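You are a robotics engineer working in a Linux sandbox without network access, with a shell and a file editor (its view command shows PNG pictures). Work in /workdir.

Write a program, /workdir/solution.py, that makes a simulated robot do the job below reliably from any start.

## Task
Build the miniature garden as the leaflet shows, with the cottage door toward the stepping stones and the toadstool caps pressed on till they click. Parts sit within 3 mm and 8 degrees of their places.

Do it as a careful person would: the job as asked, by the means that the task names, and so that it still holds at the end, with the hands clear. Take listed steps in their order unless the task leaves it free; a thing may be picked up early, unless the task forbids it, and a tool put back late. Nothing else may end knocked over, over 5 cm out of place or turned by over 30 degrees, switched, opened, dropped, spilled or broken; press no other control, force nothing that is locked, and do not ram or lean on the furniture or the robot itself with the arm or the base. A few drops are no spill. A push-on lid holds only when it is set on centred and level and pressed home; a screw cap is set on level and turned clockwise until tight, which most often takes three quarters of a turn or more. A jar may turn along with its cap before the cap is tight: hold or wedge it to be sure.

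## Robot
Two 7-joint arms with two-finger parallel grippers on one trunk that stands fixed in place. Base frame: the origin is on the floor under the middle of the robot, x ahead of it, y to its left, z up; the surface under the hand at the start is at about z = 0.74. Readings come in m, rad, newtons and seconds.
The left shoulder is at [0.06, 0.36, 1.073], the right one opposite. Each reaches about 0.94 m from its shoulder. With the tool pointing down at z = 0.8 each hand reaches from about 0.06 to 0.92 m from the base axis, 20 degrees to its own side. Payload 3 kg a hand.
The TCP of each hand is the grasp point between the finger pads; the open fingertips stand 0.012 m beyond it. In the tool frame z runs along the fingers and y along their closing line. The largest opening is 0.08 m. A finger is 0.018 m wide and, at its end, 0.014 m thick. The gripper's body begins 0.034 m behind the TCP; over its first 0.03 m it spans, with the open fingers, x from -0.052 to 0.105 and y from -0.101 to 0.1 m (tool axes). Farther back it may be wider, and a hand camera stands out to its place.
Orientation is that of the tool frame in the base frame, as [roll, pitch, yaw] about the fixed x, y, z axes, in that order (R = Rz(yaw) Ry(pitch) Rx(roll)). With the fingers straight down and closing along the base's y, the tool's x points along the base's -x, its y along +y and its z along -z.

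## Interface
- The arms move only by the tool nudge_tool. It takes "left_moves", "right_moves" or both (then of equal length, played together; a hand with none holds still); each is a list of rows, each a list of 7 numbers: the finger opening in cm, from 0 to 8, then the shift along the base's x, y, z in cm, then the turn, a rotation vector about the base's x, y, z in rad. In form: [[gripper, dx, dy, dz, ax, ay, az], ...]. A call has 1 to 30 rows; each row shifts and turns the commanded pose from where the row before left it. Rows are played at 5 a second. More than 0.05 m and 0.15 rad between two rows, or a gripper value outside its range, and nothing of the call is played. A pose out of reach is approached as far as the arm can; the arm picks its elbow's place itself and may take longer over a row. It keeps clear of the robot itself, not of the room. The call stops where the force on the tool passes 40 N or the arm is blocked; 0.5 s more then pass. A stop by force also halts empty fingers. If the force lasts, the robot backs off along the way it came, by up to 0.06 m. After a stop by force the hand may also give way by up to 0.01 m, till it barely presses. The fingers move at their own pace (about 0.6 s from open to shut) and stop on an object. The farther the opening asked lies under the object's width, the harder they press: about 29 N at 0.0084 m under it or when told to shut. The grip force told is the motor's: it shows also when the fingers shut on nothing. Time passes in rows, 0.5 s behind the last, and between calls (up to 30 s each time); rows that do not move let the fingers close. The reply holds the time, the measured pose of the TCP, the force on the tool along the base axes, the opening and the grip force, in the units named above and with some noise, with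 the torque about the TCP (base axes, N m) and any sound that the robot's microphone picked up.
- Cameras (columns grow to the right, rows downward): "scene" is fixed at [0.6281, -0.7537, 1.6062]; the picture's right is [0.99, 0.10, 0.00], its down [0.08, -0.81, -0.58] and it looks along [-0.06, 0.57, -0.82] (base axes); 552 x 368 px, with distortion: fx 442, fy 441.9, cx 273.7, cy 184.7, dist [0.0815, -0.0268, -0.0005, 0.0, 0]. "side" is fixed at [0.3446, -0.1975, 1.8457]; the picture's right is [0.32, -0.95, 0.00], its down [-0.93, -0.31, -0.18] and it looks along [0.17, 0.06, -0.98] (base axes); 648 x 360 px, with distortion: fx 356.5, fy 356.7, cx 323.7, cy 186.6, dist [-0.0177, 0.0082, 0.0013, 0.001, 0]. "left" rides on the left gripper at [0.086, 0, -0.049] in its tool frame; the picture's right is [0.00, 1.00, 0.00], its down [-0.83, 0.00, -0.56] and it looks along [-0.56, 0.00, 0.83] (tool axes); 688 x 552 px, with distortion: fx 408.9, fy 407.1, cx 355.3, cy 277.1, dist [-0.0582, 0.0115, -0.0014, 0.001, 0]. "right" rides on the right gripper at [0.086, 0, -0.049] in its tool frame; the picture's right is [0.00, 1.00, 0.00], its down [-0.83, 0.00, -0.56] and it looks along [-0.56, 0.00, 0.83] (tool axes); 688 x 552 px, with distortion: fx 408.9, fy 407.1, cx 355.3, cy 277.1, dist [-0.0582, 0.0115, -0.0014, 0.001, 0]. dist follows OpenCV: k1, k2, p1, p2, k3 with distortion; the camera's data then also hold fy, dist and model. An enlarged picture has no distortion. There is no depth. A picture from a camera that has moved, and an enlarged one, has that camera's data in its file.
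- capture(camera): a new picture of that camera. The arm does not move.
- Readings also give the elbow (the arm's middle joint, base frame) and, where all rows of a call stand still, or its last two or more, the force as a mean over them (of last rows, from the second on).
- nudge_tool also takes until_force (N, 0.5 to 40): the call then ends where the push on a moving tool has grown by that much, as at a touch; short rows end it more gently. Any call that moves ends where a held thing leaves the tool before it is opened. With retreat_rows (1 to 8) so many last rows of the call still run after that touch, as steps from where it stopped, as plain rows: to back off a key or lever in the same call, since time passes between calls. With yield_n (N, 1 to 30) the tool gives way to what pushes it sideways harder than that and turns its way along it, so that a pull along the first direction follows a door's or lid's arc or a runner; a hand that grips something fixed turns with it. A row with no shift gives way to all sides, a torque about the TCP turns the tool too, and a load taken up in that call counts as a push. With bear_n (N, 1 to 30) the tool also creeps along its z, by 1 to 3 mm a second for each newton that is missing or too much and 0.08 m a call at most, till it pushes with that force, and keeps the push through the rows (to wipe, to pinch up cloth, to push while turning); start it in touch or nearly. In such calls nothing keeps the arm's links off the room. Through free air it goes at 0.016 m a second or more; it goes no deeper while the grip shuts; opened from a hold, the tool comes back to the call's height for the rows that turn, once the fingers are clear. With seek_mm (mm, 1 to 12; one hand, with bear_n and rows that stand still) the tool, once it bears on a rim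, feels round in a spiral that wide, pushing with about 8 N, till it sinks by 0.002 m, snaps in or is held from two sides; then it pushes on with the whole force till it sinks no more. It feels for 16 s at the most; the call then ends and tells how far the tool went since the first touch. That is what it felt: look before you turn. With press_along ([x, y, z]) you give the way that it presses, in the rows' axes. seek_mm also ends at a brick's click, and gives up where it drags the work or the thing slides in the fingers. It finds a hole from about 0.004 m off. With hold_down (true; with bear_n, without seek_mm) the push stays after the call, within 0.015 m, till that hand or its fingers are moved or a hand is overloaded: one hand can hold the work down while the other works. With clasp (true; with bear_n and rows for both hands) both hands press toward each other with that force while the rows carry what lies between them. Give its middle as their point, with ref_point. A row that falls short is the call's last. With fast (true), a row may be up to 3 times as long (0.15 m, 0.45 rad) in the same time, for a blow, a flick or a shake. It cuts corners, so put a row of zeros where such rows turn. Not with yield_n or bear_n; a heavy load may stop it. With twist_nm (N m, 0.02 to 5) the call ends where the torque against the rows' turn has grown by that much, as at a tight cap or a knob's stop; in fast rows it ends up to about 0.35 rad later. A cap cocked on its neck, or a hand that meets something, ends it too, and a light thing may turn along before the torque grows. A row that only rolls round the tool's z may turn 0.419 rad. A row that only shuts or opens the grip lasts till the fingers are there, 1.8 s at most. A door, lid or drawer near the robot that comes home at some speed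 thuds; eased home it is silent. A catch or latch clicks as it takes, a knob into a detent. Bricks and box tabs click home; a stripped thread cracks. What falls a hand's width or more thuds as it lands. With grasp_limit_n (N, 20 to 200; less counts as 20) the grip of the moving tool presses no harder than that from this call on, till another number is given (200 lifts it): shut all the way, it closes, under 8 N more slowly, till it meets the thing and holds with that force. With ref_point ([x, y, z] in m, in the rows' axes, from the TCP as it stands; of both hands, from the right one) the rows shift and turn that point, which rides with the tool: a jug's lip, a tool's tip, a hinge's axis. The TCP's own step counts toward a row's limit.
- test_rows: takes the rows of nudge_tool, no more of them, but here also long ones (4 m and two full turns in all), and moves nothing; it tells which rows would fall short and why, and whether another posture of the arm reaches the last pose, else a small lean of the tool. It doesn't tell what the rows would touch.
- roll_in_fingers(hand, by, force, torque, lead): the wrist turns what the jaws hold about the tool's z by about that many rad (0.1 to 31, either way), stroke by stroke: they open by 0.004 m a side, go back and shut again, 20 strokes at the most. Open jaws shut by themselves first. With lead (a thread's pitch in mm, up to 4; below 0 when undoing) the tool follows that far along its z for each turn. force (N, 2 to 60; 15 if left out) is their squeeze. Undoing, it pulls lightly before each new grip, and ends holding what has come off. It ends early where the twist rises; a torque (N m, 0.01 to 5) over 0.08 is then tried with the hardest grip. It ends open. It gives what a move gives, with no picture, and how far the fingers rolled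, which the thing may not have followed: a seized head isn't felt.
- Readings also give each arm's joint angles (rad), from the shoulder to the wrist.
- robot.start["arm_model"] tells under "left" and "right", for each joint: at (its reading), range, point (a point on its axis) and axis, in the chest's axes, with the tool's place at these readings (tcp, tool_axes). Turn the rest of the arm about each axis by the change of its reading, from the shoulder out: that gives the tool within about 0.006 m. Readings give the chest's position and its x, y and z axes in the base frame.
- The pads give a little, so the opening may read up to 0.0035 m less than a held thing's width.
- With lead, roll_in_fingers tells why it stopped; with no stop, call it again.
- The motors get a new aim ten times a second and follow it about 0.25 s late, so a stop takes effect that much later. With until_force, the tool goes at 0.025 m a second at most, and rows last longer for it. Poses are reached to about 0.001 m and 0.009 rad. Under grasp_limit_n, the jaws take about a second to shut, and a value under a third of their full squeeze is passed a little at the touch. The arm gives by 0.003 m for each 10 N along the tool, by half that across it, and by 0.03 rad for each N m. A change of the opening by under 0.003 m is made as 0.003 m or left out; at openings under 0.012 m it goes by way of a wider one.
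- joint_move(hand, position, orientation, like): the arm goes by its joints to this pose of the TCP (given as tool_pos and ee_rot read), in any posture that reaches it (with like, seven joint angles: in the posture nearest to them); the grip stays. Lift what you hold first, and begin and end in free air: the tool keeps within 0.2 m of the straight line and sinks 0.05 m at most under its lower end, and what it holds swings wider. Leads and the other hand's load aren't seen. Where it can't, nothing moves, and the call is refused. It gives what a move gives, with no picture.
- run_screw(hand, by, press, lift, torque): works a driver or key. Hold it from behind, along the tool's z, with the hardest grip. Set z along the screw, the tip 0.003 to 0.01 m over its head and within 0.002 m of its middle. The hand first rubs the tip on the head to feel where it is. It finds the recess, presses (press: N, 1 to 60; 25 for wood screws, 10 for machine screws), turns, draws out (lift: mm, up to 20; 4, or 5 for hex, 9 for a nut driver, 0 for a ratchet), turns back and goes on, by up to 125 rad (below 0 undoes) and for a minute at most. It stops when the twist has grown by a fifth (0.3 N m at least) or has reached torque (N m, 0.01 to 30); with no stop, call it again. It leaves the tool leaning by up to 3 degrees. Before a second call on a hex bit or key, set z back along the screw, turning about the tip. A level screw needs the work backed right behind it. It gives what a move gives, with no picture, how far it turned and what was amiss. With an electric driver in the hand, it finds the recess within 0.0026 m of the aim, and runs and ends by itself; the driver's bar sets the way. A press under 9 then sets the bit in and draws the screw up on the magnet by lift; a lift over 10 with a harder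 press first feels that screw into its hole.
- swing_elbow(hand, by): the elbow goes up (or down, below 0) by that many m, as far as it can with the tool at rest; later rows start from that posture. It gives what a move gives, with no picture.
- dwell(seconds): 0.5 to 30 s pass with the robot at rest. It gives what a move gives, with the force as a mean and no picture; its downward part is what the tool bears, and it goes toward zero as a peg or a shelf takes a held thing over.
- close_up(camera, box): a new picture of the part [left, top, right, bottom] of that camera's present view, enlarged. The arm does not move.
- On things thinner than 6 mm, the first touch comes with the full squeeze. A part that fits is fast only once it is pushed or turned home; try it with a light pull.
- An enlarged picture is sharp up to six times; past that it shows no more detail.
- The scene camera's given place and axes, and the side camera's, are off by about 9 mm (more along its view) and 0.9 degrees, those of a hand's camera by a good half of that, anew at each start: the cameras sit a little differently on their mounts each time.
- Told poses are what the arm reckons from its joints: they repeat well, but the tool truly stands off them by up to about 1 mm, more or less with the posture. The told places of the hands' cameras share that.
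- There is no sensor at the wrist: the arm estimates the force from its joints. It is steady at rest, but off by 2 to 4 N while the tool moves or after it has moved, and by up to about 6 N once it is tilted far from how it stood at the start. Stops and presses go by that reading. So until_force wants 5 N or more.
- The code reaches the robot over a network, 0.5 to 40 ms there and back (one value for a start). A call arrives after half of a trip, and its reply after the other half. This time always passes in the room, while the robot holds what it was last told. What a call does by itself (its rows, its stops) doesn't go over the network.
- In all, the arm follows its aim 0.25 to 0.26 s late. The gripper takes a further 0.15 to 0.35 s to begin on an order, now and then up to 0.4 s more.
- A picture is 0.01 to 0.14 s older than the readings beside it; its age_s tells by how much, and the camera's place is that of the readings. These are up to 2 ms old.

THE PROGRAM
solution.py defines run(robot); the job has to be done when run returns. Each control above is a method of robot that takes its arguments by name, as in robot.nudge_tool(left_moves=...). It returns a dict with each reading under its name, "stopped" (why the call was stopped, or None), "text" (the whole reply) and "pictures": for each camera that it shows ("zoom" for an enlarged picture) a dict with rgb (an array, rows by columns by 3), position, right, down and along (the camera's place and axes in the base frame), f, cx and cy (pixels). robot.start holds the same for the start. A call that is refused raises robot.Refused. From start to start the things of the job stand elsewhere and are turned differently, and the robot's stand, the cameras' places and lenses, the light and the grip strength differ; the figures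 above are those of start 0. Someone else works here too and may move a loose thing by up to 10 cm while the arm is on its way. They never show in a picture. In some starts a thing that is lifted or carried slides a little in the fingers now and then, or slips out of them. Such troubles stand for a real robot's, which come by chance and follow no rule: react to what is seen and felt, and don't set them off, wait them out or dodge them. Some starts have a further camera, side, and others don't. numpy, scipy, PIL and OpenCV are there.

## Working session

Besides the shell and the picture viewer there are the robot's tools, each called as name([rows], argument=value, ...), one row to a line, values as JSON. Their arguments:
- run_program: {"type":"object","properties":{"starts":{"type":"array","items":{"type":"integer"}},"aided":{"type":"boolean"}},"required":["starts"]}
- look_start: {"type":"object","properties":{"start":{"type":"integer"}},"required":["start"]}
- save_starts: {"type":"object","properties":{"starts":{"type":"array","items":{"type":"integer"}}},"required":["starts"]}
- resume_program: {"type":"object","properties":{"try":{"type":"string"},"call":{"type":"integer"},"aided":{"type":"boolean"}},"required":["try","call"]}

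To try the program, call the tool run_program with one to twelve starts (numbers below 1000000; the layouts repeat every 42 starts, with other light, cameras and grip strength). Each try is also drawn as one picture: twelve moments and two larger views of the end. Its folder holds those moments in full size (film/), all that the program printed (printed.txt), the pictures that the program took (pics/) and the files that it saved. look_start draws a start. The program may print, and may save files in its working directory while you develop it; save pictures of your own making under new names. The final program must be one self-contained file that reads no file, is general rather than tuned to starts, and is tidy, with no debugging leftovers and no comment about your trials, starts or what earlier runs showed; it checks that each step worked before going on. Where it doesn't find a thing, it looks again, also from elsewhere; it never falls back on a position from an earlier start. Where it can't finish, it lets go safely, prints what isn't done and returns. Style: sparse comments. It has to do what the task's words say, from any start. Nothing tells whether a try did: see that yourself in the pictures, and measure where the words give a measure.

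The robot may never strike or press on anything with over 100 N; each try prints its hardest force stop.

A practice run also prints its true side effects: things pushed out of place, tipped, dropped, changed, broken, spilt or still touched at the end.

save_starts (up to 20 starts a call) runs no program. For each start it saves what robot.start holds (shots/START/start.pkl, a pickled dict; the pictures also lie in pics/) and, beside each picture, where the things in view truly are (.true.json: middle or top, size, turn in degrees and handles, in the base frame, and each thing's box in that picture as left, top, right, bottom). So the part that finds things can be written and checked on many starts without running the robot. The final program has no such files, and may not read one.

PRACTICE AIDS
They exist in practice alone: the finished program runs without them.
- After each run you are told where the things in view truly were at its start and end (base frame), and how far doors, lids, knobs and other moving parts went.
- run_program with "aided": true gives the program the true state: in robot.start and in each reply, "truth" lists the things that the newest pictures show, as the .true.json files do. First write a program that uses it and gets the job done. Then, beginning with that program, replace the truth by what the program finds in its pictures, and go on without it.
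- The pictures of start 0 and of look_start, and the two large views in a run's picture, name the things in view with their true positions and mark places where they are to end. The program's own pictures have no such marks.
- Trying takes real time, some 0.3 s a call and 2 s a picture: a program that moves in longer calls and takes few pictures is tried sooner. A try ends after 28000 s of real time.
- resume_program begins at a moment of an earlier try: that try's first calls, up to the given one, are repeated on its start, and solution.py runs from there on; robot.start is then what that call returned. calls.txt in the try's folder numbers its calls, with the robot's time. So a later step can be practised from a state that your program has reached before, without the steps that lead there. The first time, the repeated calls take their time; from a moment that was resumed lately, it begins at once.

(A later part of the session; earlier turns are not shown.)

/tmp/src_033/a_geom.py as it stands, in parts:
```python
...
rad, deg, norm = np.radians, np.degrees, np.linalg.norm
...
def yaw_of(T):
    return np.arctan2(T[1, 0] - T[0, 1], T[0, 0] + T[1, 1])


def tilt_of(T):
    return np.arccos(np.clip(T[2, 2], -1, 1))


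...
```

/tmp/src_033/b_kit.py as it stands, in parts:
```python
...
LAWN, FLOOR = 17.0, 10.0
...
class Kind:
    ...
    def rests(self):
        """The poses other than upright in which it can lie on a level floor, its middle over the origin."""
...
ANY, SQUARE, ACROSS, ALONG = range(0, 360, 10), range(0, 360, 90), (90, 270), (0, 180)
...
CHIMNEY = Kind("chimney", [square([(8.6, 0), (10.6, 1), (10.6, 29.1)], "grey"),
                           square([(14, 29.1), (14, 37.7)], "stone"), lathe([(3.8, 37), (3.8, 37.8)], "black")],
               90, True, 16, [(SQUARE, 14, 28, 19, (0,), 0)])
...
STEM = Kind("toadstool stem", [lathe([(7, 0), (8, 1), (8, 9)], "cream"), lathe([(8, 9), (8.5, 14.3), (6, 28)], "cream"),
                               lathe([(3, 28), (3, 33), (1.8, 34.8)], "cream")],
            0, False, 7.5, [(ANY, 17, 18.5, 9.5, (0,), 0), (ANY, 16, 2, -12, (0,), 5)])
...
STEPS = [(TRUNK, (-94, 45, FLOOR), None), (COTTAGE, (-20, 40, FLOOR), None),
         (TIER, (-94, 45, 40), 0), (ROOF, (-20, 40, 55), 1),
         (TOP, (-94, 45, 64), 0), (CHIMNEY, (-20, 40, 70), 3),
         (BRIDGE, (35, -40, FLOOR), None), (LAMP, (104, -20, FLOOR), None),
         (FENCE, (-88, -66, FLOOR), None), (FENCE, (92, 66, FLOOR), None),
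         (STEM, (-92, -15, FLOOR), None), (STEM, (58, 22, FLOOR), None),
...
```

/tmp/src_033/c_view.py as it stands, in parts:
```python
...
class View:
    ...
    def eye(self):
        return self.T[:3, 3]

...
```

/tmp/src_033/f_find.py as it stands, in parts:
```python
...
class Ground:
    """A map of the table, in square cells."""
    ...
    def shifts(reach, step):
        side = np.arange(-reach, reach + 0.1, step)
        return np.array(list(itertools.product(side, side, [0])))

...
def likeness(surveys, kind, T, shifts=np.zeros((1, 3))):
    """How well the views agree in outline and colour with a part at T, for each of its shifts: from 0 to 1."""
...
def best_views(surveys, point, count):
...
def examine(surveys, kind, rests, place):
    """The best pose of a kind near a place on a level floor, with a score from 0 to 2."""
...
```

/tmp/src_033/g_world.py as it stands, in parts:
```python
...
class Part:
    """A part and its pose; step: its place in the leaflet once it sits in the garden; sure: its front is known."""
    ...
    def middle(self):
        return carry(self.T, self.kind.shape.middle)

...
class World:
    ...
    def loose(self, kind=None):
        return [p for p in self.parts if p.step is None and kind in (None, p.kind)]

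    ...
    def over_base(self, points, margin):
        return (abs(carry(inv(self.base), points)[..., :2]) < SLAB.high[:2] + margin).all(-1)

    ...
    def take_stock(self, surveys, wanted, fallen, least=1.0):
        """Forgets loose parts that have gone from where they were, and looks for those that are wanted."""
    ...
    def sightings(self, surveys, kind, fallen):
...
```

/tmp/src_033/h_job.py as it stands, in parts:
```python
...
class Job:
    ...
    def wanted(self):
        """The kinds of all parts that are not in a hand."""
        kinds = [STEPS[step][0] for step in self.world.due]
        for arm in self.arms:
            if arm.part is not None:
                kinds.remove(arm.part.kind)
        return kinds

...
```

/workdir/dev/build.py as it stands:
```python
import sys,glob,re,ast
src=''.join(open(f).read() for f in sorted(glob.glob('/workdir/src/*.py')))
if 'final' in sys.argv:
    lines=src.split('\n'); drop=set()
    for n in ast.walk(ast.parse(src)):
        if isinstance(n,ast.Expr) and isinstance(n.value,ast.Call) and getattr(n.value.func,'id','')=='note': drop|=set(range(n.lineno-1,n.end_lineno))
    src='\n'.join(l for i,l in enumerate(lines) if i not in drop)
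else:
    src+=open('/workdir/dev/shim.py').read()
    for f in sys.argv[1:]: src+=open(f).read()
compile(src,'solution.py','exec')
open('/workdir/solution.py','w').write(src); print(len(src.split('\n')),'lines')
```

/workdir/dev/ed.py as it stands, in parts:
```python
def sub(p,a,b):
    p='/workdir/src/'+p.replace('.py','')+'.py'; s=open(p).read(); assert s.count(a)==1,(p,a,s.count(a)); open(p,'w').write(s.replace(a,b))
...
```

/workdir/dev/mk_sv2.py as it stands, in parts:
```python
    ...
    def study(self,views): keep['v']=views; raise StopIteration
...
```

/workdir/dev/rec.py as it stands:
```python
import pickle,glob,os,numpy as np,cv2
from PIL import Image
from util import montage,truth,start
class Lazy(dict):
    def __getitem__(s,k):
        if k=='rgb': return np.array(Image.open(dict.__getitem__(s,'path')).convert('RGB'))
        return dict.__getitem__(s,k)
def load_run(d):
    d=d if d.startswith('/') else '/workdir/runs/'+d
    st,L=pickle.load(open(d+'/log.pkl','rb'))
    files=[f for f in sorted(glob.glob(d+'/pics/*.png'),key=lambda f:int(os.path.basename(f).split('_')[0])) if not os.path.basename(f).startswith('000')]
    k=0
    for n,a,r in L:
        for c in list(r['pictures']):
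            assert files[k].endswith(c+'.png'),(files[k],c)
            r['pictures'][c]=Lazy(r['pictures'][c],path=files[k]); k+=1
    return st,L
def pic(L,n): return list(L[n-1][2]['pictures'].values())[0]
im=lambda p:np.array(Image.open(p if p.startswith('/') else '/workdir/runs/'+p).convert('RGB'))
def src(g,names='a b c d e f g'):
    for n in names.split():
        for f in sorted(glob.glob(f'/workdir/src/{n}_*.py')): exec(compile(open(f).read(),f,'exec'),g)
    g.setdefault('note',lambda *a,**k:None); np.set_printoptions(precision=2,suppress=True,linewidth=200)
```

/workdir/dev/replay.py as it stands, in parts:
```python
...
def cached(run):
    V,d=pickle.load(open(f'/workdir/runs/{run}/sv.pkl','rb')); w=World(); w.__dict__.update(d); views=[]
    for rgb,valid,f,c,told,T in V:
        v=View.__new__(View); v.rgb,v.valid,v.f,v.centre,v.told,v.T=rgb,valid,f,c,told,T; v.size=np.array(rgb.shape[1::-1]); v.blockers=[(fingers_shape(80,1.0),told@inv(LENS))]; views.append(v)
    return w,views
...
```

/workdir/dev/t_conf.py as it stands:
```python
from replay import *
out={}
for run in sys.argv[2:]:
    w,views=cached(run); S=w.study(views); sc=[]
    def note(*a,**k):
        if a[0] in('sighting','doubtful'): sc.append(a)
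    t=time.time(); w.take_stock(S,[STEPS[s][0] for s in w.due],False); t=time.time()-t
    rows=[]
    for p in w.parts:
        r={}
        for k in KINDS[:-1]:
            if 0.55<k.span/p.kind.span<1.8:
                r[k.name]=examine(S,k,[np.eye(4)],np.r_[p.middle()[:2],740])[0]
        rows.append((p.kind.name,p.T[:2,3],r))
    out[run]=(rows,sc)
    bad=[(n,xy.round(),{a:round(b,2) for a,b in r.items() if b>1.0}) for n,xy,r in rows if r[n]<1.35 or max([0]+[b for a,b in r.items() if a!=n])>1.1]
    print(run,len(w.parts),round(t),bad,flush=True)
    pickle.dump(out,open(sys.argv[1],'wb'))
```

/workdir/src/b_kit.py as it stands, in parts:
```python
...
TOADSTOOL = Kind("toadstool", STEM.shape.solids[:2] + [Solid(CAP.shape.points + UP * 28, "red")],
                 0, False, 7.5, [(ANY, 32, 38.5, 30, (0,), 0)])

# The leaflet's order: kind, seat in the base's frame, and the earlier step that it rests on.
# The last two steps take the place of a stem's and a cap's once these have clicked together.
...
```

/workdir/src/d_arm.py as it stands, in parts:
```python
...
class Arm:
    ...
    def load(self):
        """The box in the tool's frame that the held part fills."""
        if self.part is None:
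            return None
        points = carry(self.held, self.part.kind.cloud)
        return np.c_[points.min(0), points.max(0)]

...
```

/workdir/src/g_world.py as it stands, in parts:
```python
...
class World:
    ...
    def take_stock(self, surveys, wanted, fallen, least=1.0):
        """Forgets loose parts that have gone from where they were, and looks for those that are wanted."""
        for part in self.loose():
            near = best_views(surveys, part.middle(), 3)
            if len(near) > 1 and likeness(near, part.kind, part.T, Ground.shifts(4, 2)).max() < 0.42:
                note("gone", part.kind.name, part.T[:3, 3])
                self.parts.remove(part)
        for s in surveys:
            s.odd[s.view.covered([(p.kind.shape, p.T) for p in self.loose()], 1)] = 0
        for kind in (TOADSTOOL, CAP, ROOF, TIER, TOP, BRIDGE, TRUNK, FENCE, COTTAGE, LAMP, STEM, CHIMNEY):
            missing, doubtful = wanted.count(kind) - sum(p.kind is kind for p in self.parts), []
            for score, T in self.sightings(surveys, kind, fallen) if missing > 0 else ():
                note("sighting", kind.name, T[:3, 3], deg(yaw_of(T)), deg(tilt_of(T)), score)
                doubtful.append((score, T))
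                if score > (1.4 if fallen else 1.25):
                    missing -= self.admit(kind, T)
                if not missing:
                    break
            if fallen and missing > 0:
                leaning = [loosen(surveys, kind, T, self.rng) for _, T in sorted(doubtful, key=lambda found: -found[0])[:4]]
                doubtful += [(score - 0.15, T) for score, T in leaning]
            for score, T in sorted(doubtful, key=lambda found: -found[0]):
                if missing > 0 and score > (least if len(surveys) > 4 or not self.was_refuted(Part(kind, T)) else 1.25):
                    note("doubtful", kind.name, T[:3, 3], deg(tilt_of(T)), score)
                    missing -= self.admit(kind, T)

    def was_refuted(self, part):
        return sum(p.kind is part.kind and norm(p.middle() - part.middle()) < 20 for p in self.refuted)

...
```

```bash
cd /workdir/dev; sleep 200; cat /tmp/cf_a.txt /tmp/cf_b.txt | wc -l; python3 - <<'EOF'
import pickle,numpy as np,collections
o={**pickle.load(open('/tmp/conf_a.pkl','rb')),**pickle.load(open('/tmp/conf_b.pkl','rb'))}
M=collections.defaultdict(list)
for run,(rows,sc) in o.items():
    for n,xy,r in rows:
        best=max(r,key=r.get)
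        for k,v in r.items(): M[(best if r[best]>1.1 else n,k)].append((v,r[best]-v))
for (a,b),v in sorted(M.items()):
    v=np.array(v)
    if a==b: print('  own',a,len(v),v[:,0].min().round(2),np.median(v[:,0]).round(2))
    elif v[:,0].max()>0.8: print(a,'as',b,'max',v[:,0].max().round(2),'least margin',v[:,1].min().round(2))
print(len(o))
EOF
cat ed.py; pgrep -f t_conf | wc -l
```

```text
41
  own chimney 42 0.97 1.54
chimney as lamp post max 0.82 least margin 0.15
chimney as toadstool stem max 1.27 least margin 0.04
  own cottage 41 1.31 1.63
  own cottage roof 41 1.33 1.65
cottage roof as footbridge max 0.85 least margin 0.8
  own fir top 41 1.43 1.65
fir top as lower fir tier max 0.82 least margin 0.74
  own fir trunk 41 1.4 1.67
  own footbridge 41 1.21 1.39
  own lamp post 41 1.23 1.53
lamp post as toadstool stem max 0.96 least margin 0.57
lower fir tier as fir top max 1.05 least margin 0.49
  own lower fir tier 41 1.46 1.66
  own picket fence 82 1.2 1.45
  own toadstool cap 82 1.17 1.5
toadstool stem as chimney max 1.14 least margin 0.41
  own toadstool stem 80 1.31 1.56
41
def sub(p,a,b):
    p='/workdir/src/'+p.replace('.py','')+'.py'; s=open(p).read(); assert s.count(a)==1,(p,a,s.count(a)); open(p,'w').write(s.replace(a,b))
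def cut(p,a,b,new):
    p='/workdir/src/'+p.replace('.py','')+'.py'; s=open(p).read(); i=s.index(a); j=s.index(b,i) if b else len(s); open(p,'w').write(s[:i]+new+s[j:])
2
```

```bash
cd /workdir/dev; python3 - <<'EOF'
from ed import sub
sub('b_kit','''                 0, False, 7.5, [(ANY, 32, 38.5, 30, (0,), 0)])
''','''                 0, False, 7.5, [(ANY, 32, 38.5, 30, (0,), 0)])
LOOKALIKES = {STEM: CHIMNEY, CHIMNEY: STEM}
''')
sub('g_world','''        """Forgets loose parts that have gone from where they were, and looks for those that are wanted."""
        for part in self.loose():
            near = best_views(surveys, part.middle(), 3)
            if len(near) > 1 and likeness(near, part.kind, part.T, Ground.shifts(4, 2)).max() < 0.42:
                note("gone", part.kind.name, part.T[:3, 3])
                self.parts.remove(part)
''','''        """Forgets loose parts that are not where they were thought to be, and looks for those that are wanted."""
        for part in self.loose():
            near = best_views(surveys, part.middle(), 3)
            if len(near) > 1 and (likeness(near, part.kind, part.T, Ground.shifts(4, 2)).max() < 0.42
                                  or self.mistaken(surveys, part, wanted)):
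                note("gone", part.kind.name, part.T[:3, 3])
                self.parts.remove(part)
''')
sub('g_world','''            missing, doubtful = wanted.count(kind) - sum(p.kind is kind for p in self.parts), []
            for score, T in self.sightings(surveys, kind, fallen) if missing > 0 else ():
                note("sighting", kind.name, T[:3, 3], deg(yaw_of(T)), deg(tilt_of(T)), score)
''','''            missing, doubtful = self.lacking(kind, wanted), []
            for score, T in self.sightings(surveys, kind, fallen) if missing > 0 else ():
                note("sighting", kind.name, T[:3, 3], deg(yaw_of(T)), deg(tilt_of(T)), score)
                if self.mistaken(surveys, Part(kind, T), wanted):
                    continue
''')
sub('g_world','''    def was_refuted(self, part):
''','''    def lacking(self, kind, wanted):
        return wanted.count(kind) - sum(p.kind is kind for p in self.parts)

    def mistaken(self, surveys, part, wanted):
        """Whether a lacking kind that looks much like the part's own fits clearly better in its place."""
        def score(kind):
            return examine(surveys, kind, kind.rests() if tilt_of(part.T) > 1 else [np.eye(4)], place)[0]

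        rival, place = LOOKALIKES.get(part.kind), np.r_[part.middle()[:2], self.table + LAWN * self.over_base(part.middle(), 0)]
        return self.lacking(rival, wanted) > 0 and score(rival) > max(score(part.kind) + 0.1, 1.25)

    def was_refuted(self, part):
''')
EOF
cat > t_conf2.py <<'EOF'
from replay import *
old={**pickle.load(open('/tmp/conf_a.pkl','rb')),**pickle.load(open('/tmp/conf_b.pkl','rb'))}
for run in sys.argv[1:]:
    w,views=cached(run); S=w.study(views)
    t=time.time(); w.take_stock(S,[STEPS[s][0] for s in w.due],False); t=time.time()-t
    a={(p.kind.name,*(p.T[:2,3]/3).round()*3) for p in w.parts}; b={(n,*(xy/3).round()*3) for n,xy,r in old[run][0]}
    print(run,len(w.parts),round(t),'new',a-b,'old',b-a,flush=True)
EOF
pgrep -f t_conf.py | wc -l; export OMP_NUM_THREADS=1 OPENBLAS_NUM_THREADS=1; python3 t_conf2.py 037_start129 036_start129 034_start86 035_start125 034_start88| sed 's/np.float64//g'
```

```text
0
037_start129 14 17 new {('chimney', (762.0), (24.0)), ('toadstool stem', (843.0), (-501.0))} old {('toadstool stem', (765.0), (24.0)), ('chimney', (579.0), (480.0))}
036_start129 14 16 new {('chimney', (762.0), (24.0)), ('toadstool stem', (843.0), (-501.0))} old {('toadstool stem', (765.0), (24.0))}
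034_start86 14 16 new set() old set()
035_start125 14 26 new set() old set()
034_start88 14 29 new set() old set()
```

```bash
cd /workdir; python3 dev/build.py final; python3 dev/lint.py; diff /tmp/final_033.py solution.py; cp solution.py /tmp/final_038.py; rm -rf /tmp/src_038; cp -r src /tmp/src_038; cat dev/ends.py
```

```text
2240 lines
attrs never read set()
long lines [] False []
303a304
> LOOKALIKES = {STEM: CHIMNEY, CHIMNEY: STEM}
1537c1538
<         """Forgets loose parts that have gone from where they were, and looks for those that are wanted."""
---
>         """Forgets loose parts that are not where they were thought to be, and looks for those that are wanted."""
1540c1541,1542
<             if len(near) > 1 and likeness(near, part.kind, part.T, Ground.shifts(4, 2)).max() < 0.42:
---
>             if len(near) > 1 and (likeness(near, part.kind, part.T, Ground.shifts(4, 2)).max() < 0.42
>                                   or self.mistaken(surveys, part, wanted)):
1545c1547
<             missing, doubtful = wanted.count(kind) - sum(p.kind is kind for p in self.parts), []
---
>             missing, doubtful = self.lacking(kind, wanted), []
1546a1549,1550
>                 if self.mistaken(surveys, Part(kind, T), wanted):
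>                     continue
1557a1562,1572
> 
>     def lacking(self, kind, wanted):
>         return wanted.count(kind) - sum(p.kind is kind for p in self.parts)
> 
>     def mistaken(self, surveys, part, wanted):
>         """Whether a lacking kind that looks much like the part's own fits clearly better in its place."""
>         def score(kind):
>             return examine(surveys, kind, kind.rests() if tilt_of(part.T) > 1 else [np.eye(4)], place)[0]
> 
>         rival, place = LOOKALIKES.get(part.kind), np.r_[part.middle()[:2], self.table + LAWN * self.over_base(part.middle(), 0)]
>         return self.lacking(rival, wanted) > 0 and score(rival) > max(score(part.kind) + 0.1, 1.25)
import numpy as np, sys
# order: base cottage bridge fence fence trunk stem stem lamp roof chimney tier top cap cap ; x y z yaw
S=[('cottage',[(-20,40)],776,360),('bridge',[(35,-40)],768,180),('fence',[(-88,-66),(92,66)],768,180),('fence',[(-88,-66),(92,66)],768,180),
('trunk',[(-94,45)],784,0),('stem',[(-92,-15),(58,22)],767,0),('stem',[(-92,-15),(58,22)],767,0),('lamp',[(104,-20)],783,90),('roof',[(-20,40)],810,180),
('chimney',[(-20,40)],829,90),('tier',[(-94,45)],792,0),('top',[(-94,45)],825,0),('cap',[(-92,-15),(58,22)],788,0),('cap',[(-92,-15),(58,22)],788,0)]
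for line in sys.stdin:
    if not line.strip(): continue
    n,rest=line.split(':'); P=np.array([[float(v) for v in p.split()] for p in rest.split(';')]); b=P[0]; a=np.radians(b[3])
    R=np.array([[np.cos(a),-np.sin(a)],[np.sin(a),np.cos(a)]]); out=[]; used=set()
    for (name,seats,z,per),p in zip(S,P[1:],strict=True):
        q=(p[:2]-b[:2])@R; d=np.linalg.norm(q-np.array(seats),axis=1); used.add((name,d.argmin()))
        out.append((d.min(),abs(p[2]-z),abs((p[3]-b[3]+per/2)%per-per/2) if per else 0,name))
    w=max(out); print(n,'seats',len(used),'xy %.1f (%s)'%(w[0],w[3]),'z',max(o[1] for o in out),'yaw',max(o[2] for o in out))
```

run_program(starts=[129,171,104,105,108,109,111,112,113,114,115,116])

```text
start 129: the program ran to its end; ended at 673 s after 357 calls; force stops 0; side effects: none; picture: runs/038_start129/film.png
truly, at the start (base frame, m): garden base middle [0.517, -0.08, 0.752], turned -2.0 degrees; cottage middle [0.651, 0.157, 0.766], turned 57.0 degrees; footbridge middle [0.757, -0.266, 0.758], turned -117.0 degrees; picket fence middle [0.407, -0.286, 0.758], turned 90.0 degrees; picket fence middle [0.732, -0.153, 0.758], turned 160.0 degrees; fir trunk middle [0.818, -0.078, 0.774], turned -65.0 degrees; toadstool stem middle [0.844, -0.501, 0.757], turned -23.0 degrees; toadstool stem middle [0.516, -0.283, 0.757], turned 150.0 degrees; lamp post middle [0.807, 0.142, 0.773], turned -121.0 degrees; cottage roof middle [0.484, 0.183, 0.755], turned 16.0 degrees; chimney middle [0.762, 0.022, 0.759], turned -51.0 degrees; lower fir tier middle [0.648, -0.236, 0.752], turned -28.0 degrees; fir top middle [0.527, 0.059, 0.761], turned 48.0 degrees; toadstool cap middle [0.604, -0.395, 0.749], turned -138.0 degrees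; toadstool cap middle [0.791, -0.526, 0.749], turned 163.0 degrees; spout middle [0.61, 0.345, 0.754], turned -90.0 degrees
truly, at the end (base frame, m): garden base middle [0.518, -0.08, 0.752], turned -2.0 degrees; cottage middle [0.499, -0.04, 0.776], turned -2.0 degrees; footbridge middle [0.55, -0.122, 0.768], turned 177.0 degrees; picket fence middle [0.427, -0.143, 0.768], turned 178.0 degrees; picket fence middle [0.612, -0.018, 0.768], turned -2.0 degrees; fir trunk middle [0.426, -0.032, 0.784], turned -106.0 degrees; toadstool stem middle [0.577, -0.061, 0.767], turned 116.0 degrees; toadstool stem middle [0.425, -0.092, 0.767], turned -12.0 degrees; lamp post middle [0.621, -0.105, 0.783], turned -93.0 degrees; cottage roof middle [0.499, -0.04, 0.81], turned -2.0 degrees; chimney middle [0.499, -0.04, 0.829], turned -1.0 degrees; lower fir tier middle [0.425, -0.033, 0.792], turned -11.0 degrees; fir top middle [0.425, -0.033, 0.825], turned 58.0 degrees; toadstool cap middle [0.425, -0.092, 0.788], turned -85.0 degrees; toadstool cap middle [0.576, -0.061, 0.788], turned -171.0 degrees; largest slate middle [0.59, 0.535, 0.745], turned -90.0 degrees
The garden is built.

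start 171: the program ran to its end; ended at 752 s after 371 calls; force stops 0; side effects: none; picture: runs/038_start171/film.png
truly, at the start (base frame, m): garden base middle [0.517, -0.08, 0.752], turned -2.0 degrees; cottage middle [0.651, 0.157, 0.766], turned 57.0 degrees; footbridge middle [0.757, -0.266, 0.758], turned -117.0 degrees; picket fence middle [0.407, -0.286, 0.758], turned 90.0 degrees; picket fence middle [0.732, -0.153, 0.758], turned 160.0 degrees; fir trunk middle [0.818, -0.078, 0.774], turned -65.0 degrees; toadstool stem middle [0.844, -0.501, 0.757], turned -23.0 degrees; toadstool stem middle [0.516, -0.283, 0.757], turned 150.0 degrees; lamp post middle [0.807, 0.142, 0.773], turned -121.0 degrees; cottage roof middle [0.484, 0.183, 0.755], turned 16.0 degrees; chimney middle [0.762, 0.022, 0.759], turned -51.0 degrees; lower fir tier middle [0.648, -0.236, 0.752], turned -28.0 degrees; fir top middle [0.527, 0.059, 0.761], turned 48.0 degrees; toadstool cap middle [0.604, -0.395, 0.749], turned -138.0 degrees; toadstool cap middle [0.791, -0.526, 0.749], turned 163.0 degrees
truly, at the end (base frame, m): garden base middle [0.518, -0.08, 0.752], turned -2.0 degrees; cottage middle [0.499, -0.04, 0.776], turned -3.0 degrees; footbridge middle [0.55, -0.122, 0.768], turned 178.0 degrees; picket fence middle [0.428, -0.143, 0.768], turned 178.0 degrees; picket fence middle [0.612, -0.018, 0.768], turned -2.0 degrees; fir trunk middle [0.425, -0.032, 0.784], turned -107.0 degrees; toadstool stem middle [0.576, -0.061, 0.767], turned 115.0 degrees; toadstool stem middle [0.425, -0.092, 0.767], turned -17.0 degrees; lamp post middle [0.621, -0.105, 0.783], turned -92.0 degrees; cottage roof middle [0.499, -0.04, 0.81], turned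 -3.0 degrees; chimney middle [0.499, -0.04, 0.829], turned -3.0 degrees; lower fir tier middle [0.424, -0.032, 0.792], turned -2.0 degrees; fir top middle [0.425, -0.032, 0.825], turned 58.0 degrees; toadstool cap middle [0.576, -0.061, 0.788], turned -120.0 degrees; toadstool cap middle [0.425, -0.092, 0.788], turned -84.0 degrees; largest slate middle [0.59, 0.535, 0.745], turned -90.0 degrees
Trying again: the lower fir tier was not gripped well.
The garden is built.

start 104: the program ran to its end; ended at 680 s after 362 calls; force stops 0; side effects: none; picture: runs/038_start104/film.png
truly, at the start (base frame, m): garden base middle [0.544, -0.121, 0.752], turned -20.0 degrees; cottage middle [0.848, 0.124, 0.766], turned -81.0 degrees; footbridge middle [0.844, 0.047, 0.758], turned -177.0 degrees; picket fence middle [0.821, -0.21, 0.758], turned -61.0 degrees; picket fence middle [0.812, -0.431, 0.758], turned 4.0 degrees; fir trunk middle [0.811, -0.02, 0.774], turned -86.0 degrees; toadstool stem middle [0.572, -0.273, 0.757], turned -88.0 degrees; toadstool stem middle [0.613, -0.296, 0.757], turned -122.0 degrees; lamp post middle [0.786, 0.177, 0.773], turned -93.0 degrees; cottage roof middle [0.592, 0.32, 0.755], turned -139.0 degrees; chimney middle [0.872, 0.263, 0.759], turned 58.0 degrees; lower fir tier middle [0.751, 0.004, 0.752], turned -113.0 degrees; fir top middle [0.654, 0.053, 0.761], turned -25.0 degrees; toadstool cap middle [0.517, -0.307, 0.749], turned -42.0 degrees; toadstool cap middle [0.718, -0.364, 0.749], turned 5.0 degrees; spout middle [0.66, 0.395, 0.754], turned -90.0 degrees
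truly, at the end (base frame, m): garden base middle [0.544, -0.121, 0.752], turned -20.0 degrees; cottage middle [0.539, -0.076, 0.776], turned -20.0 degrees; footbridge middle [0.564, -0.17, 0.768], turned -20.0 degrees; picket fence middle [0.44, -0.154, 0.768], turned -20.0 degrees; picket fence middle [0.654, -0.089, 0.768], turned 160.0 degrees; fir trunk middle [0.471, -0.047, 0.784], turned -20.0 degrees; toadstool stem middle [0.453, -0.104, 0.767], turned 8.0 degrees; toadstool stem middle [0.607, -0.12, 0.767], turned 33.0 degrees; lamp post middle [0.635, -0.175, 0.783], turned -110.0 degrees; cottage roof middle [0.538, -0.076, 0.81], turned 160.0 degrees; chimney middle [0.538, -0.077, 0.829], turned 71.0 degrees; lower fir tier middle [0.471, -0.047, 0.792], turned -119.0 degrees; fir top middle [0.471, -0.047, 0.825], turned -20.0 degrees; toadstool cap middle [0.607, -0.12, 0.788], turned -52.0 degrees; toadstool cap middle [0.453, -0.104, 0.788], turned 41.0 degrees; largest slate middle [0.64, 0.585, 0.745], turned -90.0 degrees
The garden is built.

start 105: the program ran to its end; ended at 896 s after 432 calls; force stops 0; side effects: none; picture: runs/038_start105/film.png
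truly, at the start (base frame, m): garden base middle [0.566, -0.092, 0.752], turned 172.0 degrees; cottage middle [0.765, -0.259, 0.766], turned -39.0 degrees; footbridge middle [0.56, -0.387, 0.758], turned -64.0 degrees; picket fence middle [0.647, -0.343, 0.758], turned -48.0 degrees; picket fence middle [0.761, -0.354, 0.758], turned -61.0 degrees; fir trunk middle [0.639, 0.053, 0.774], turned -89.0 degrees; toadstool stem middle [0.49, -0.363, 0.757], turned 132.0 degrees; toadstool stem middle [0.384, -0.17, 0.757], turned -150.0 degrees; lamp post middle [0.634, 0.126, 0.773], turned -102.0 degrees; cottage roof middle [0.454, 0.094, 0.755], turned -54.0 degrees; chimney middle [0.614, 0.178, 0.759], turned 15.0 degrees; lower fir tier middle [0.68, 0.213, 0.752], turned 110.0 degrees; fir top middle [0.553, 0.055, 0.761], turned 97.0 degrees; toadstool cap middle [0.675, -0.243, 0.749], turned 140.0 degrees; toadstool cap middle [0.801, -0.464, 0.749], turned 119.0 degrees; spout middle [0.56, 0.345, 0.754], turned -90.0 degrees
truly, at the end (base frame, m): garden base middle [0.566, -0.092, 0.752], turned 172.0 degrees; cottage middle [0.58, -0.135, 0.776], turned 173.0 degrees; footbridge middle [0.536, -0.047, 0.768], turned 172.0 degrees; picket fence middle [0.466, -0.145, 0.768], turned -8.0 degrees; picket fence middle [0.661, -0.039, 0.768], turned -8.0 degrees; fir trunk middle [0.653, -0.15, 0.784], turned -102.0 degrees; toadstool stem middle [0.658, -0.09, 0.767], turned -170.0 degrees; toadstool stem middle [0.505, -0.106, 0.767], turned -158.0 degrees; lamp post middle [0.466, -0.058, 0.783], turned 172.0 degrees; cottage roof middle [0.58, -0.136, 0.81], turned 173.0 degrees; chimney middle [0.581, -0.136, 0.829], turned -98.0 degrees; lower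 fir tier middle [0.653, -0.15, 0.792], turned 61.0 degrees; fir top middle [0.653, -0.15, 0.825], turned 82.0 degrees; toadstool cap middle [0.505, -0.106, 0.788], turned 152.0 degrees; toadstool cap middle [0.658, -0.09, 0.788], turned -178.0 degrees; middle slate middle [0.623, 0.55, 0.745], turned -90.0 degrees
Trying again: the right arm was stopped: stopped in row 22 (right hand): the held thing left the tool; the commanded pose is now the measured one.
Trying again: the toadstool cap is not where it was.
The garden is built.

start 108: the program ran to its end; ended at 691 s after 351 calls; force stops 0; side effects: none; picture: runs/038_start108/film.png
truly, at the start (base frame, m): garden base middle [0.568, -0.014, 0.752], turned -174.0 degrees; cottage middle [0.704, 0.183, 0.766], turned -87.0 degrees; footbridge middle [0.693, -0.196, 0.758], turned 25.0 degrees; picket fence middle [0.644, -0.303, 0.758], turned -112.0 degrees; picket fence middle [0.573, -0.353, 0.758], turned 34.0 degrees; fir trunk middle [0.683, 0.111, 0.774], turned -78.0 degrees; toadstool stem middle [0.758, -0.1, 0.757], turned 82.0 degrees; toadstool stem middle [0.62, -0.243, 0.757], turned 46.0 degrees; lamp post middle [0.72, 0.124, 0.773], turned -64.0 degrees; cottage roof middle [0.439, 0.191, 0.755], turned 24.0 degrees; chimney middle [0.768, 0.156, 0.759], turned 159.0 degrees; lower fir tier middle [0.602, 0.314, 0.752], turned -2.0 degrees; fir top middle [0.697, 0.3, 0.761], turned 76.0 degrees; toadstool cap middle [0.68, -0.457, 0.749], turned -99.0 degrees; toadstool cap middle [0.497, -0.189, 0.749], turned 7.0 degrees; spout middle [0.56, 0.445, 0.754], turned -90.0 degrees
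truly, at the end (base frame, m): garden base middle [0.568, -0.014, 0.752], turned -174.0 degrees; cottage middle [0.592, -0.052, 0.776], turned -173.0 degrees; footbridge middle [0.529, 0.022, 0.768], turned 6.0 degrees; picket fence middle [0.649, 0.061, 0.768], turned 6.0 degrees; picket fence middle [0.484, -0.09, 0.768], turned 6.0 degrees; fir trunk middle [0.666, -0.05, 0.784], turned -98.0 degrees; toadstool stem middle [0.512, -0.042, 0.767], turned 18.0 degrees; toadstool stem middle [0.658, 0.01, 0.767], turned 97.0 degrees; lamp post middle [0.462, -0.005, 0.783], turned -84.0 degrees; cottage roof middle [0.592, -0.053, 0.81], turned 7.0 degrees; chimney middle [0.592, -0.053, 0.829], turned -172.0 degrees; lower fir tier middle [0.666, -0.05, 0.792], turned -14.0 degrees; fir top middle [0.666, -0.049, 0.825], turned 36.0 degrees; toadstool cap middle [0.658, 0.01, 0.788], turned -24.0 degrees; toadstool cap middle [0.512, -0.042, 0.788], turned -7.0 degrees; plant cup middle [0.635, 0.452, 0.773], turned -90.0 degrees
The garden is built.

start 109: the program ran to its end; ended at 795 s after 408 calls; force stops 0; side effects: none; picture: runs/038_start109/film.png
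truly, at the start (base frame, m): garden base middle [0.704, -0.166, 0.752], turned -88.0 degrees; cottage middle [0.607, 0.127, 0.766], turned 90.0 degrees; footbridge middle [0.502, -0.312, 0.758], turned 114.0 degrees; picket fence middle [0.517, -0.174, 0.758], turned 24.0 degrees; picket fence middle [0.604, -0.376, 0.758], turned 15.0 degrees; fir trunk middle [0.846, -0.085, 0.774], turned -77.0 degrees; toadstool stem middle [0.793, -0.332, 0.757], turned 141.0 degrees; toadstool stem middle [0.932, -0.402, 0.757], turned 13.0 degrees; lamp post middle [0.805, 0.126, 0.773], turned -111.0 degrees; cottage roof middle [0.529, -0.08, 0.755], turned 48.0 degrees; chimney middle [0.82, 0.179, 0.759], turned -119.0 degrees; lower fir tier middle [0.704, 0.18, 0.752], turned 119.0 degrees; fir top middle [0.812, 0.055, 0.761], turned -108.0 degrees; toadstool cap middle [0.834, -0.278, 0.749], turned 70.0 degrees; toadstool cap middle [0.671, -0.38, 0.749], turned 161.0 degrees; spout middle [0.66, 0.345, 0.754], turned -90.0 degrees
truly, at the end (base frame, m): garden base middle [0.704, -0.166, 0.752], turned -88.0 degrees; cottage middle [0.744, -0.145, 0.776], turned -88.0 degrees; footbridge middle [0.666, -0.202, 0.768], turned 92.0 degrees; picket fence middle [0.635, -0.081, 0.768], turned 92.0 degrees; picket fence middle [0.773, -0.256, 0.768], turned 92.0 degrees; fir trunk middle [0.746, -0.071, 0.784], turned -70.0 degrees; toadstool stem middle [0.686, -0.075, 0.767], turned 78.0 degrees; toadstool stem middle [0.728, -0.224, 0.767], turned -83.0 degrees; lamp post middle [0.687, -0.27, 0.783], turned -88.0 degrees; cottage roof middle [0.744, -0.145, 0.81], turned 91.0 degrees; chimney middle [0.744, -0.145, 0.829], turned -179.0 degrees; lower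 fir tier middle [0.747, -0.07, 0.792], turned 92.0 degrees; fir top middle [0.746, -0.07, 0.825], turned -79.0 degrees; toadstool cap middle [0.686, -0.075, 0.788], turned 22.0 degrees; toadstool cap middle [0.728, -0.224, 0.788], turned 173.0 degrees; largest slate middle [0.64, 0.535, 0.745], turned -90.0 degrees
The garden is built.

start 111: the program ran to its end; ended at 675 s after 345 calls; force stops 0; side effects: none; picture: runs/038_start111/film.png
truly, at the start (base frame, m): garden base middle [0.571, -0.168, 0.752], turned -112.0 degrees; cottage middle [0.602, 0.079, 0.766], turned 74.0 degrees; footbridge middle [0.601, -0.496, 0.758], turned -35.0 degrees; picket fence middle [0.702, -0.376, 0.758], turned 132.0 degrees; picket fence middle [0.642, -0.643, 0.758], turned 124.0 degrees; fir trunk middle [0.733, -0.046, 0.774], turned -76.0 degrees; toadstool stem middle [0.748, -0.465, 0.757], turned -16.0 degrees; toadstool stem middle [0.761, -0.19, 0.757], turned -84.0 degrees; lamp post middle [0.683, 0.057, 0.773], turned -72.0 degrees; cottage roof middle [0.581, 0.216, 0.755], turned 171.0 degrees; chimney middle [0.717, 0.189, 0.759], turned -41.0 degrees; lower fir tier middle [0.424, 0.093, 0.752], turned 179.0 degrees; fir top middle [0.772, -0.135, 0.761], turned -120.0 degrees; toadstool cap middle [0.685, -0.517, 0.749], turned -56.0 degrees; toadstool cap middle [0.57, -0.382, 0.749], turned -114.0 degrees; plant cup middle [0.635, 0.302, 0.773], turned -90.0 degrees
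truly, at the end (base frame, m): garden base middle [0.571, -0.168, 0.752], turned -112.0 degrees; cottage middle [0.616, -0.164, 0.776], turned -112.0 degrees; footbridge middle [0.521, -0.186, 0.768], turned 68.0 degrees; picket fence middle [0.544, -0.061, 0.768], turned 68.0 degrees; picket fence middle [0.597, -0.278, 0.768], turned -112.0 degrees; fir trunk middle [0.648, -0.098, 0.784], turned -88.0 degrees; toadstool stem middle [0.592, -0.078, 0.767], turned 122.0 degrees; toadstool stem middle [0.57, -0.231, 0.767], turned 104.0 degrees; lamp post middle [0.513, -0.257, 0.783], turned -113.0 degrees; cottage roof middle [0.616, -0.164, 0.81], turned 68.0 degrees; chimney middle [0.616, -0.165, 0.829], turned -112.0 degrees; lower fir tier middle [0.648, -0.098, 0.792], turned 159.0 degrees; fir top middle [0.648, -0.098, 0.825], turned -112.0 degrees; toadstool cap middle [0.592, -0.078, 0.788], turned 82.0 degrees; toadstool cap middle [0.57, -0.231, 0.788], turned -116.0 degrees; middle slate middle [0.623, 0.5, 0.745], turned -90.0 degrees
The garden is built.

start 112: the program ran to its end; ended at 817 s after 391 calls; force stops 0; side effects: none; picture: runs/038_start112/film.png
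truly, at the start (base frame, m): garden base middle [0.605, -0.08, 0.752], turned -90.0 degrees; cottage middle [0.654, 0.201, 0.766], turned 156.0 degrees; footbridge middle [0.479, -0.338, 0.758], turned 159.0 degrees; picket fence middle [0.753, -0.295, 0.758], turned -167.0 degrees; picket fence middle [0.394, -0.294, 0.758], turned 130.0 degrees; fir trunk middle [0.678, 0.095, 0.774], turned -114.0 degrees; toadstool stem middle [0.483, -0.18, 0.757], turned 116.0 degrees; toadstool stem middle [0.726, -0.179, 0.757], turned -145.0 degrees; lamp post middle [0.805, 0.147, 0.773], turned -123.0 degrees; cottage roof middle [0.55, 0.205, 0.755], turned 155.0 degrees; chimney middle [0.731, 0.114, 0.759], turned -131.0 degrees; lower fir tier middle [0.899, 0.169, 0.752], turned 23.0 degrees; fir top middle [0.767, -0.044, 0.761], turned 54.0 degrees; toadstool cap middle [0.599, -0.492, 0.749], turned 145.0 degrees; toadstool cap middle [0.664, -0.324, 0.749], turned 32.0 degrees; spout middle [0.56, 0.395, 0.754], turned -90.0 degrees
truly, at the end (base frame, m): garden base middle [0.605, -0.08, 0.752], turned -90.0 degrees; cottage middle [0.645, -0.06, 0.776], turned -90.0 degrees; footbridge middle [0.564, -0.115, 0.768], turned -90.0 degrees; picket fence middle [0.671, -0.171, 0.768], turned -90.0 degrees; picket fence middle [0.539, 0.008, 0.768], turned -90.0 degrees; fir trunk middle [0.65, 0.014, 0.784], turned -119.0 degrees; toadstool stem middle [0.627, -0.138, 0.767], turned 31.0 degrees; toadstool stem middle [0.59, 0.012, 0.767], turned 174.0 degrees; lamp post middle [0.585, -0.184, 0.783], turned 180.0 degrees; cottage roof middle [0.646, -0.06, 0.81], turned -90.0 degrees; chimney middle [0.645, -0.06, 0.829], turned -90.0 degrees; lower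 fir tier middle [0.651, 0.015, 0.792], turned -70.0 degrees; fir top middle [0.65, 0.015, 0.825], turned 170.0 degrees; toadstool cap middle [0.59, 0.012, 0.788], turned 132.0 degrees; toadstool cap middle [0.627, -0.138, 0.788], turned 62.0 degrees; middle slate middle [0.623, 0.6, 0.745], turned -90.0 degrees
Trying again: the toadstool cap was not gripped well.
The garden is built.

start 113: the program ran to its end; ended at 654 s after 344 calls; force stops 0; side effects: none; picture: runs/038_start113/film.png
truly, at the start (base frame, m): garden base middle [0.656, -0.201, 0.752], turned -85.0 degrees; cottage middle [0.518, 0.004, 0.766], turned 143.0 degrees; footbridge middle [0.49, -0.292, 0.758], turned 155.0 degrees; picket fence middle [0.638, -0.387, 0.758], turned -162.0 degrees; picket fence middle [0.806, -0.386, 0.758], turned -147.0 degrees; fir trunk middle [0.667, -0.033, 0.774], turned -122.0 degrees; toadstool stem middle [0.721, -0.523, 0.757], turned 69.0 degrees; toadstool stem middle [0.661, -0.429, 0.757], turned -73.0 degrees; lamp post middle [0.802, 0.087, 0.773], turned -69.0 degrees; cottage roof middle [0.755, -0.009, 0.755], turned 54.0 degrees; chimney middle [0.802, 0.169, 0.759], turned -120.0 degrees; lower fir tier middle [0.485, 0.136, 0.752], turned 109.0 degrees; fir top middle [0.696, 0.065, 0.761], turned -98.0 degrees; toadstool cap middle [0.875, -0.446, 0.749], turned -115.0 degrees; toadstool cap middle [0.441, -0.359, 0.749], turned -1.0 degrees; plant cup middle [0.685, 0.302, 0.773], turned -90.0 degrees
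truly, at the end (base frame, m): garden base middle [0.656, -0.201, 0.752], turned -85.0 degrees; cottage middle [0.694, -0.178, 0.776], turned -85.0 degrees; footbridge middle [0.619, -0.239, 0.768], turned 95.0 degrees; picket fence middle [0.582, -0.12, 0.768], turned -85.0 degrees; picket fence middle [0.73, -0.287, 0.768], turned -85.0 degrees; fir trunk middle [0.692, -0.103, 0.784], turned -127.0 degrees; toadstool stem middle [0.633, -0.11, 0.767], turned 45.0 degrees; toadstool stem middle [0.684, -0.257, 0.767], turned 2.0 degrees; lamp post middle [0.646, -0.306, 0.783], turned 95.0 degrees; cottage roof middle [0.694, -0.178, 0.81], turned -85.0 degrees; chimney middle [0.694, -0.178, 0.829], turned -175.0 degrees; lower fir tier middle [0.692, -0.103, 0.792], turned 96.0 degrees; fir top middle [0.691, -0.103, 0.825], turned -115.0 degrees; toadstool cap middle [0.633, -0.11, 0.788], turned -110.0 degrees; toadstool cap middle [0.684, -0.257, 0.788], turned 44.0 degrees; largest slate middle [0.59, 0.485, 0.745], turned -90.0 degrees
The garden is built.

start 114: the program ran to its end; ended at 1075 s after 487 calls; force stops 0; side effects: none; picture: runs/038_start114/film.png
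truly, at the start (base frame, m): garden base middle [0.664, -0.118, 0.752], turned -91.0 degrees; cottage middle [0.439, 0.255, 0.766], turned -32.0 degrees; footbridge middle [0.723, -0.345, 0.758], turned 105.0 degrees; picket fence middle [0.746, 0.123, 0.758], turned -29.0 degrees; picket fence middle [0.777, -0.482, 0.758], turned -31.0 degrees; fir trunk middle [0.691, 0.106, 0.774], turned -115.0 degrees; toadstool stem middle [0.551, -0.184, 0.757], turned -75.0 degrees; toadstool stem middle [0.715, -0.278, 0.757], turned 124.0 degrees; lamp post middle [0.803, 0.15, 0.773], turned -125.0 degrees; cottage roof middle [0.637, 0.305, 0.755], turned -125.0 degrees; chimney middle [0.599, 0.149, 0.759], turned -171.0 degrees; lower fir tier middle [0.593, 0.087, 0.752], turned 84.0 degrees; fir top middle [0.81, 0.054, 0.761], turned -121.0 degrees; toadstool cap middle [0.821, -0.313, 0.749], turned -90.0 degrees; toadstool cap middle [0.549, -0.346, 0.749], turned 120.0 degrees; spout middle [0.61, 0.395, 0.754], turned -90.0 degrees
truly, at the end (base frame, m): garden base middle [0.664, -0.118, 0.752], turned -91.0 degrees; cottage middle [0.705, -0.098, 0.776], turned -91.0 degrees; footbridge middle [0.624, -0.152, 0.768], turned -91.0 degrees; picket fence middle [0.599, -0.028, 0.768], turned -91.0 degrees; picket fence middle [0.729, -0.21, 0.768], turned 89.0 degrees; fir trunk middle [0.71, -0.024, 0.784], turned -120.0 degrees; toadstool stem middle [0.686, -0.176, 0.767], turned 139.0 degrees; toadstool stem middle [0.651, -0.025, 0.767], turned 44.0 degrees; lamp post middle [0.643, -0.221, 0.783], turned -91.0 degrees; cottage roof middle [0.705, -0.099, 0.81], turned 89.0 degrees; chimney middle [0.705, -0.099, 0.829], turned 179.0 degrees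; lower fir tier middle [0.71, -0.025, 0.792], turned 90.0 degrees; fir top middle [0.71, -0.024, 0.825], turned 49.0 degrees; toadstool cap middle [0.651, -0.025, 0.788], turned -136.0 degrees; toadstool cap middle [0.686, -0.176, 0.788], turned 144.0 degrees; largest slate middle [0.59, 0.585, 0.745], turned -90.0 degrees
Trying again: the right arm was stopped: stopped in row 18 (right hand): the held thing left the tool; the commanded pose is now the measured one.
Trying again: the right arm was stopped: stopped in row 12 (right hand): the held thing left the tool; the commanded pose is now the measured one.
The garden is built.

start 115: the program ran to its end; ended at 744 s after 376 calls; force stops 0; side effects: none; picture: runs/038_start115/film.png
truly, at the start (base frame, m): garden base middle [0.668, -0.159, 0.752], turned -91.0 degrees; cottage middle [0.66, 0.189, 0.766], turned 95.0 degrees; footbridge middle [0.491, -0.137, 0.758], turned -99.0 degrees; picket fence middle [0.516, -0.294, 0.758], turned 2.0 degrees; picket fence middle [0.399, -0.322, 0.758], turned -56.0 degrees; fir trunk middle [0.683, 0.075, 0.774], turned -126.0 degrees; toadstool stem middle [0.783, -0.358, 0.757], turned -140.0 degrees; toadstool stem middle [0.662, -0.338, 0.757], turned 101.0 degrees; lamp post middle [0.71, 0.181, 0.773], turned -68.0 degrees; cottage roof middle [0.748, 0.059, 0.755], turned 23.0 degrees; chimney middle [0.567, 0.159, 0.759], turned 94.0 degrees; lower fir tier middle [0.787, 0.279, 0.752], turned 152.0 degrees; fir top middle [0.801, -0.111, 0.761], turned -118.0 degrees; toadstool cap middle [0.725, -0.414, 0.749], turned -16.0 degrees; toadstool cap middle [0.7, -0.484, 0.749], turned 96.0 degrees; spout middle [0.61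, 0.345, 0.754], turned -90.0 degrees
truly, at the end (base frame, m): garden base middle [0.668, -0.159, 0.752], turned -91.0 degrees; cottage middle [0.709, -0.14, 0.776], turned -91.0 degrees; footbridge middle [0.627, -0.193, 0.768], turned 89.0 degrees; picket fence middle [0.732, -0.253, 0.768], turned 89.0 degrees; picket fence middle [0.605, -0.069, 0.768], turned 88.0 degrees; fir trunk middle [0.716, -0.066, 0.784], turned -132.0 degrees; toadstool stem middle [0.655, -0.066, 0.767], turned 179.0 degrees; toadstool stem middle [0.689, -0.218, 0.767], turned 175.0 degrees; lamp post middle [0.646, -0.263, 0.783], turned -1.0 degrees; cottage roof middle [0.709, -0.14, 0.81], turned -91.0 degrees; chimney middle [0.709, -0.14, 0.829], turned 89.0 degrees; lower fir tier middle [0.716, -0.066, 0.792], turned 80.0 degrees; fir top middle [0.716, -0.065, 0.825], turned 39.0 degrees; toadstool cap middle [0.689, -0.218, 0.788], turned 13.0 degrees; toadstool cap middle [0.655, -0.066, 0.788], turned 70.0 degrees; largest slate middle [0.59, 0.535, 0.745], turned -90.0 degrees
The garden is built.

start 116: the program ran to its end; ended at 687 s after 348 calls; force stops 0; side effects: none; picture: runs/038_start116/film.png
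truly, at the start (base frame, m): garden base middle [0.596, -0.167, 0.752], turned -82.0 degrees; cottage middle [0.419, -0.052, 0.766], turned 115.0 degrees; footbridge middle [0.754, -0.127, 0.758], turned 154.0 degrees; picket fence middle [0.615, -0.562, 0.758], turned 121.0 degrees; picket fence middle [0.384, -0.249, 0.758], turned -34.0 degrees; fir trunk middle [0.68, 0.05, 0.774], turned -100.0 degrees; toadstool stem middle [0.773, -0.289, 0.757], turned 70.0 degrees; toadstool stem middle [0.882, -0.421, 0.757], turned 11.0 degrees; lamp post middle [0.697, 0.149, 0.773], turned -109.0 degrees; cottage roof middle [0.749, -0.029, 0.755], turned 120.0 degrees; chimney middle [0.612, 0.293, 0.759], turned 143.0 degrees; lower fir tier middle [0.781, 0.255, 0.752], turned -151.0 degrees; fir top middle [0.63, 0.113, 0.761], turned -84.0 degrees; toadstool cap middle [0.571, -0.483, 0.749], turned 0.0 degrees; toadstool cap middle [0.746, -0.209, 0.749], turned 176.0 degrees; plant cup middle [0.635, 0.352, 0.773], turned -90.0 degrees
truly, at the end (base frame, m): garden base middle [0.596, -0.167, 0.752], turned -82.0 degrees; cottage middle [0.633, -0.142, 0.776], turned -82.0 degrees; footbridge middle [0.561, -0.207, 0.768], turned 98.0 degrees; picket fence middle [0.518, -0.089, 0.768], turned -82.0 degrees; picket fence middle [0.675, -0.248, 0.768], turned 98.0 degrees; fir trunk middle [0.627, -0.068, 0.784], turned -113.0 degrees; toadstool stem middle [0.568, -0.078, 0.767], turned 33.0 degrees; toadstool stem middle [0.626, -0.221, 0.767], turned 40.0 degrees; lamp post middle [0.59, -0.273, 0.783], turned -82.0 degrees; cottage roof middle [0.633, -0.143, 0.81], turned -82.0 degrees; chimney middle [0.633, -0.143, 0.829], turned -172.0 degrees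; lower fir tier middle [0.627, -0.068, 0.792], turned -152.0 degrees; fir top middle [0.626, -0.068, 0.825], turned -112.0 degrees; toadstool cap middle [0.625, -0.221, 0.788], turned 48.0 degrees; toadstool cap middle [0.568, -0.078, 0.788], turned 134.0 degrees; middle slate middle [0.623, 0.55, 0.745], turned -90.0 degrees
The garden is built.
```

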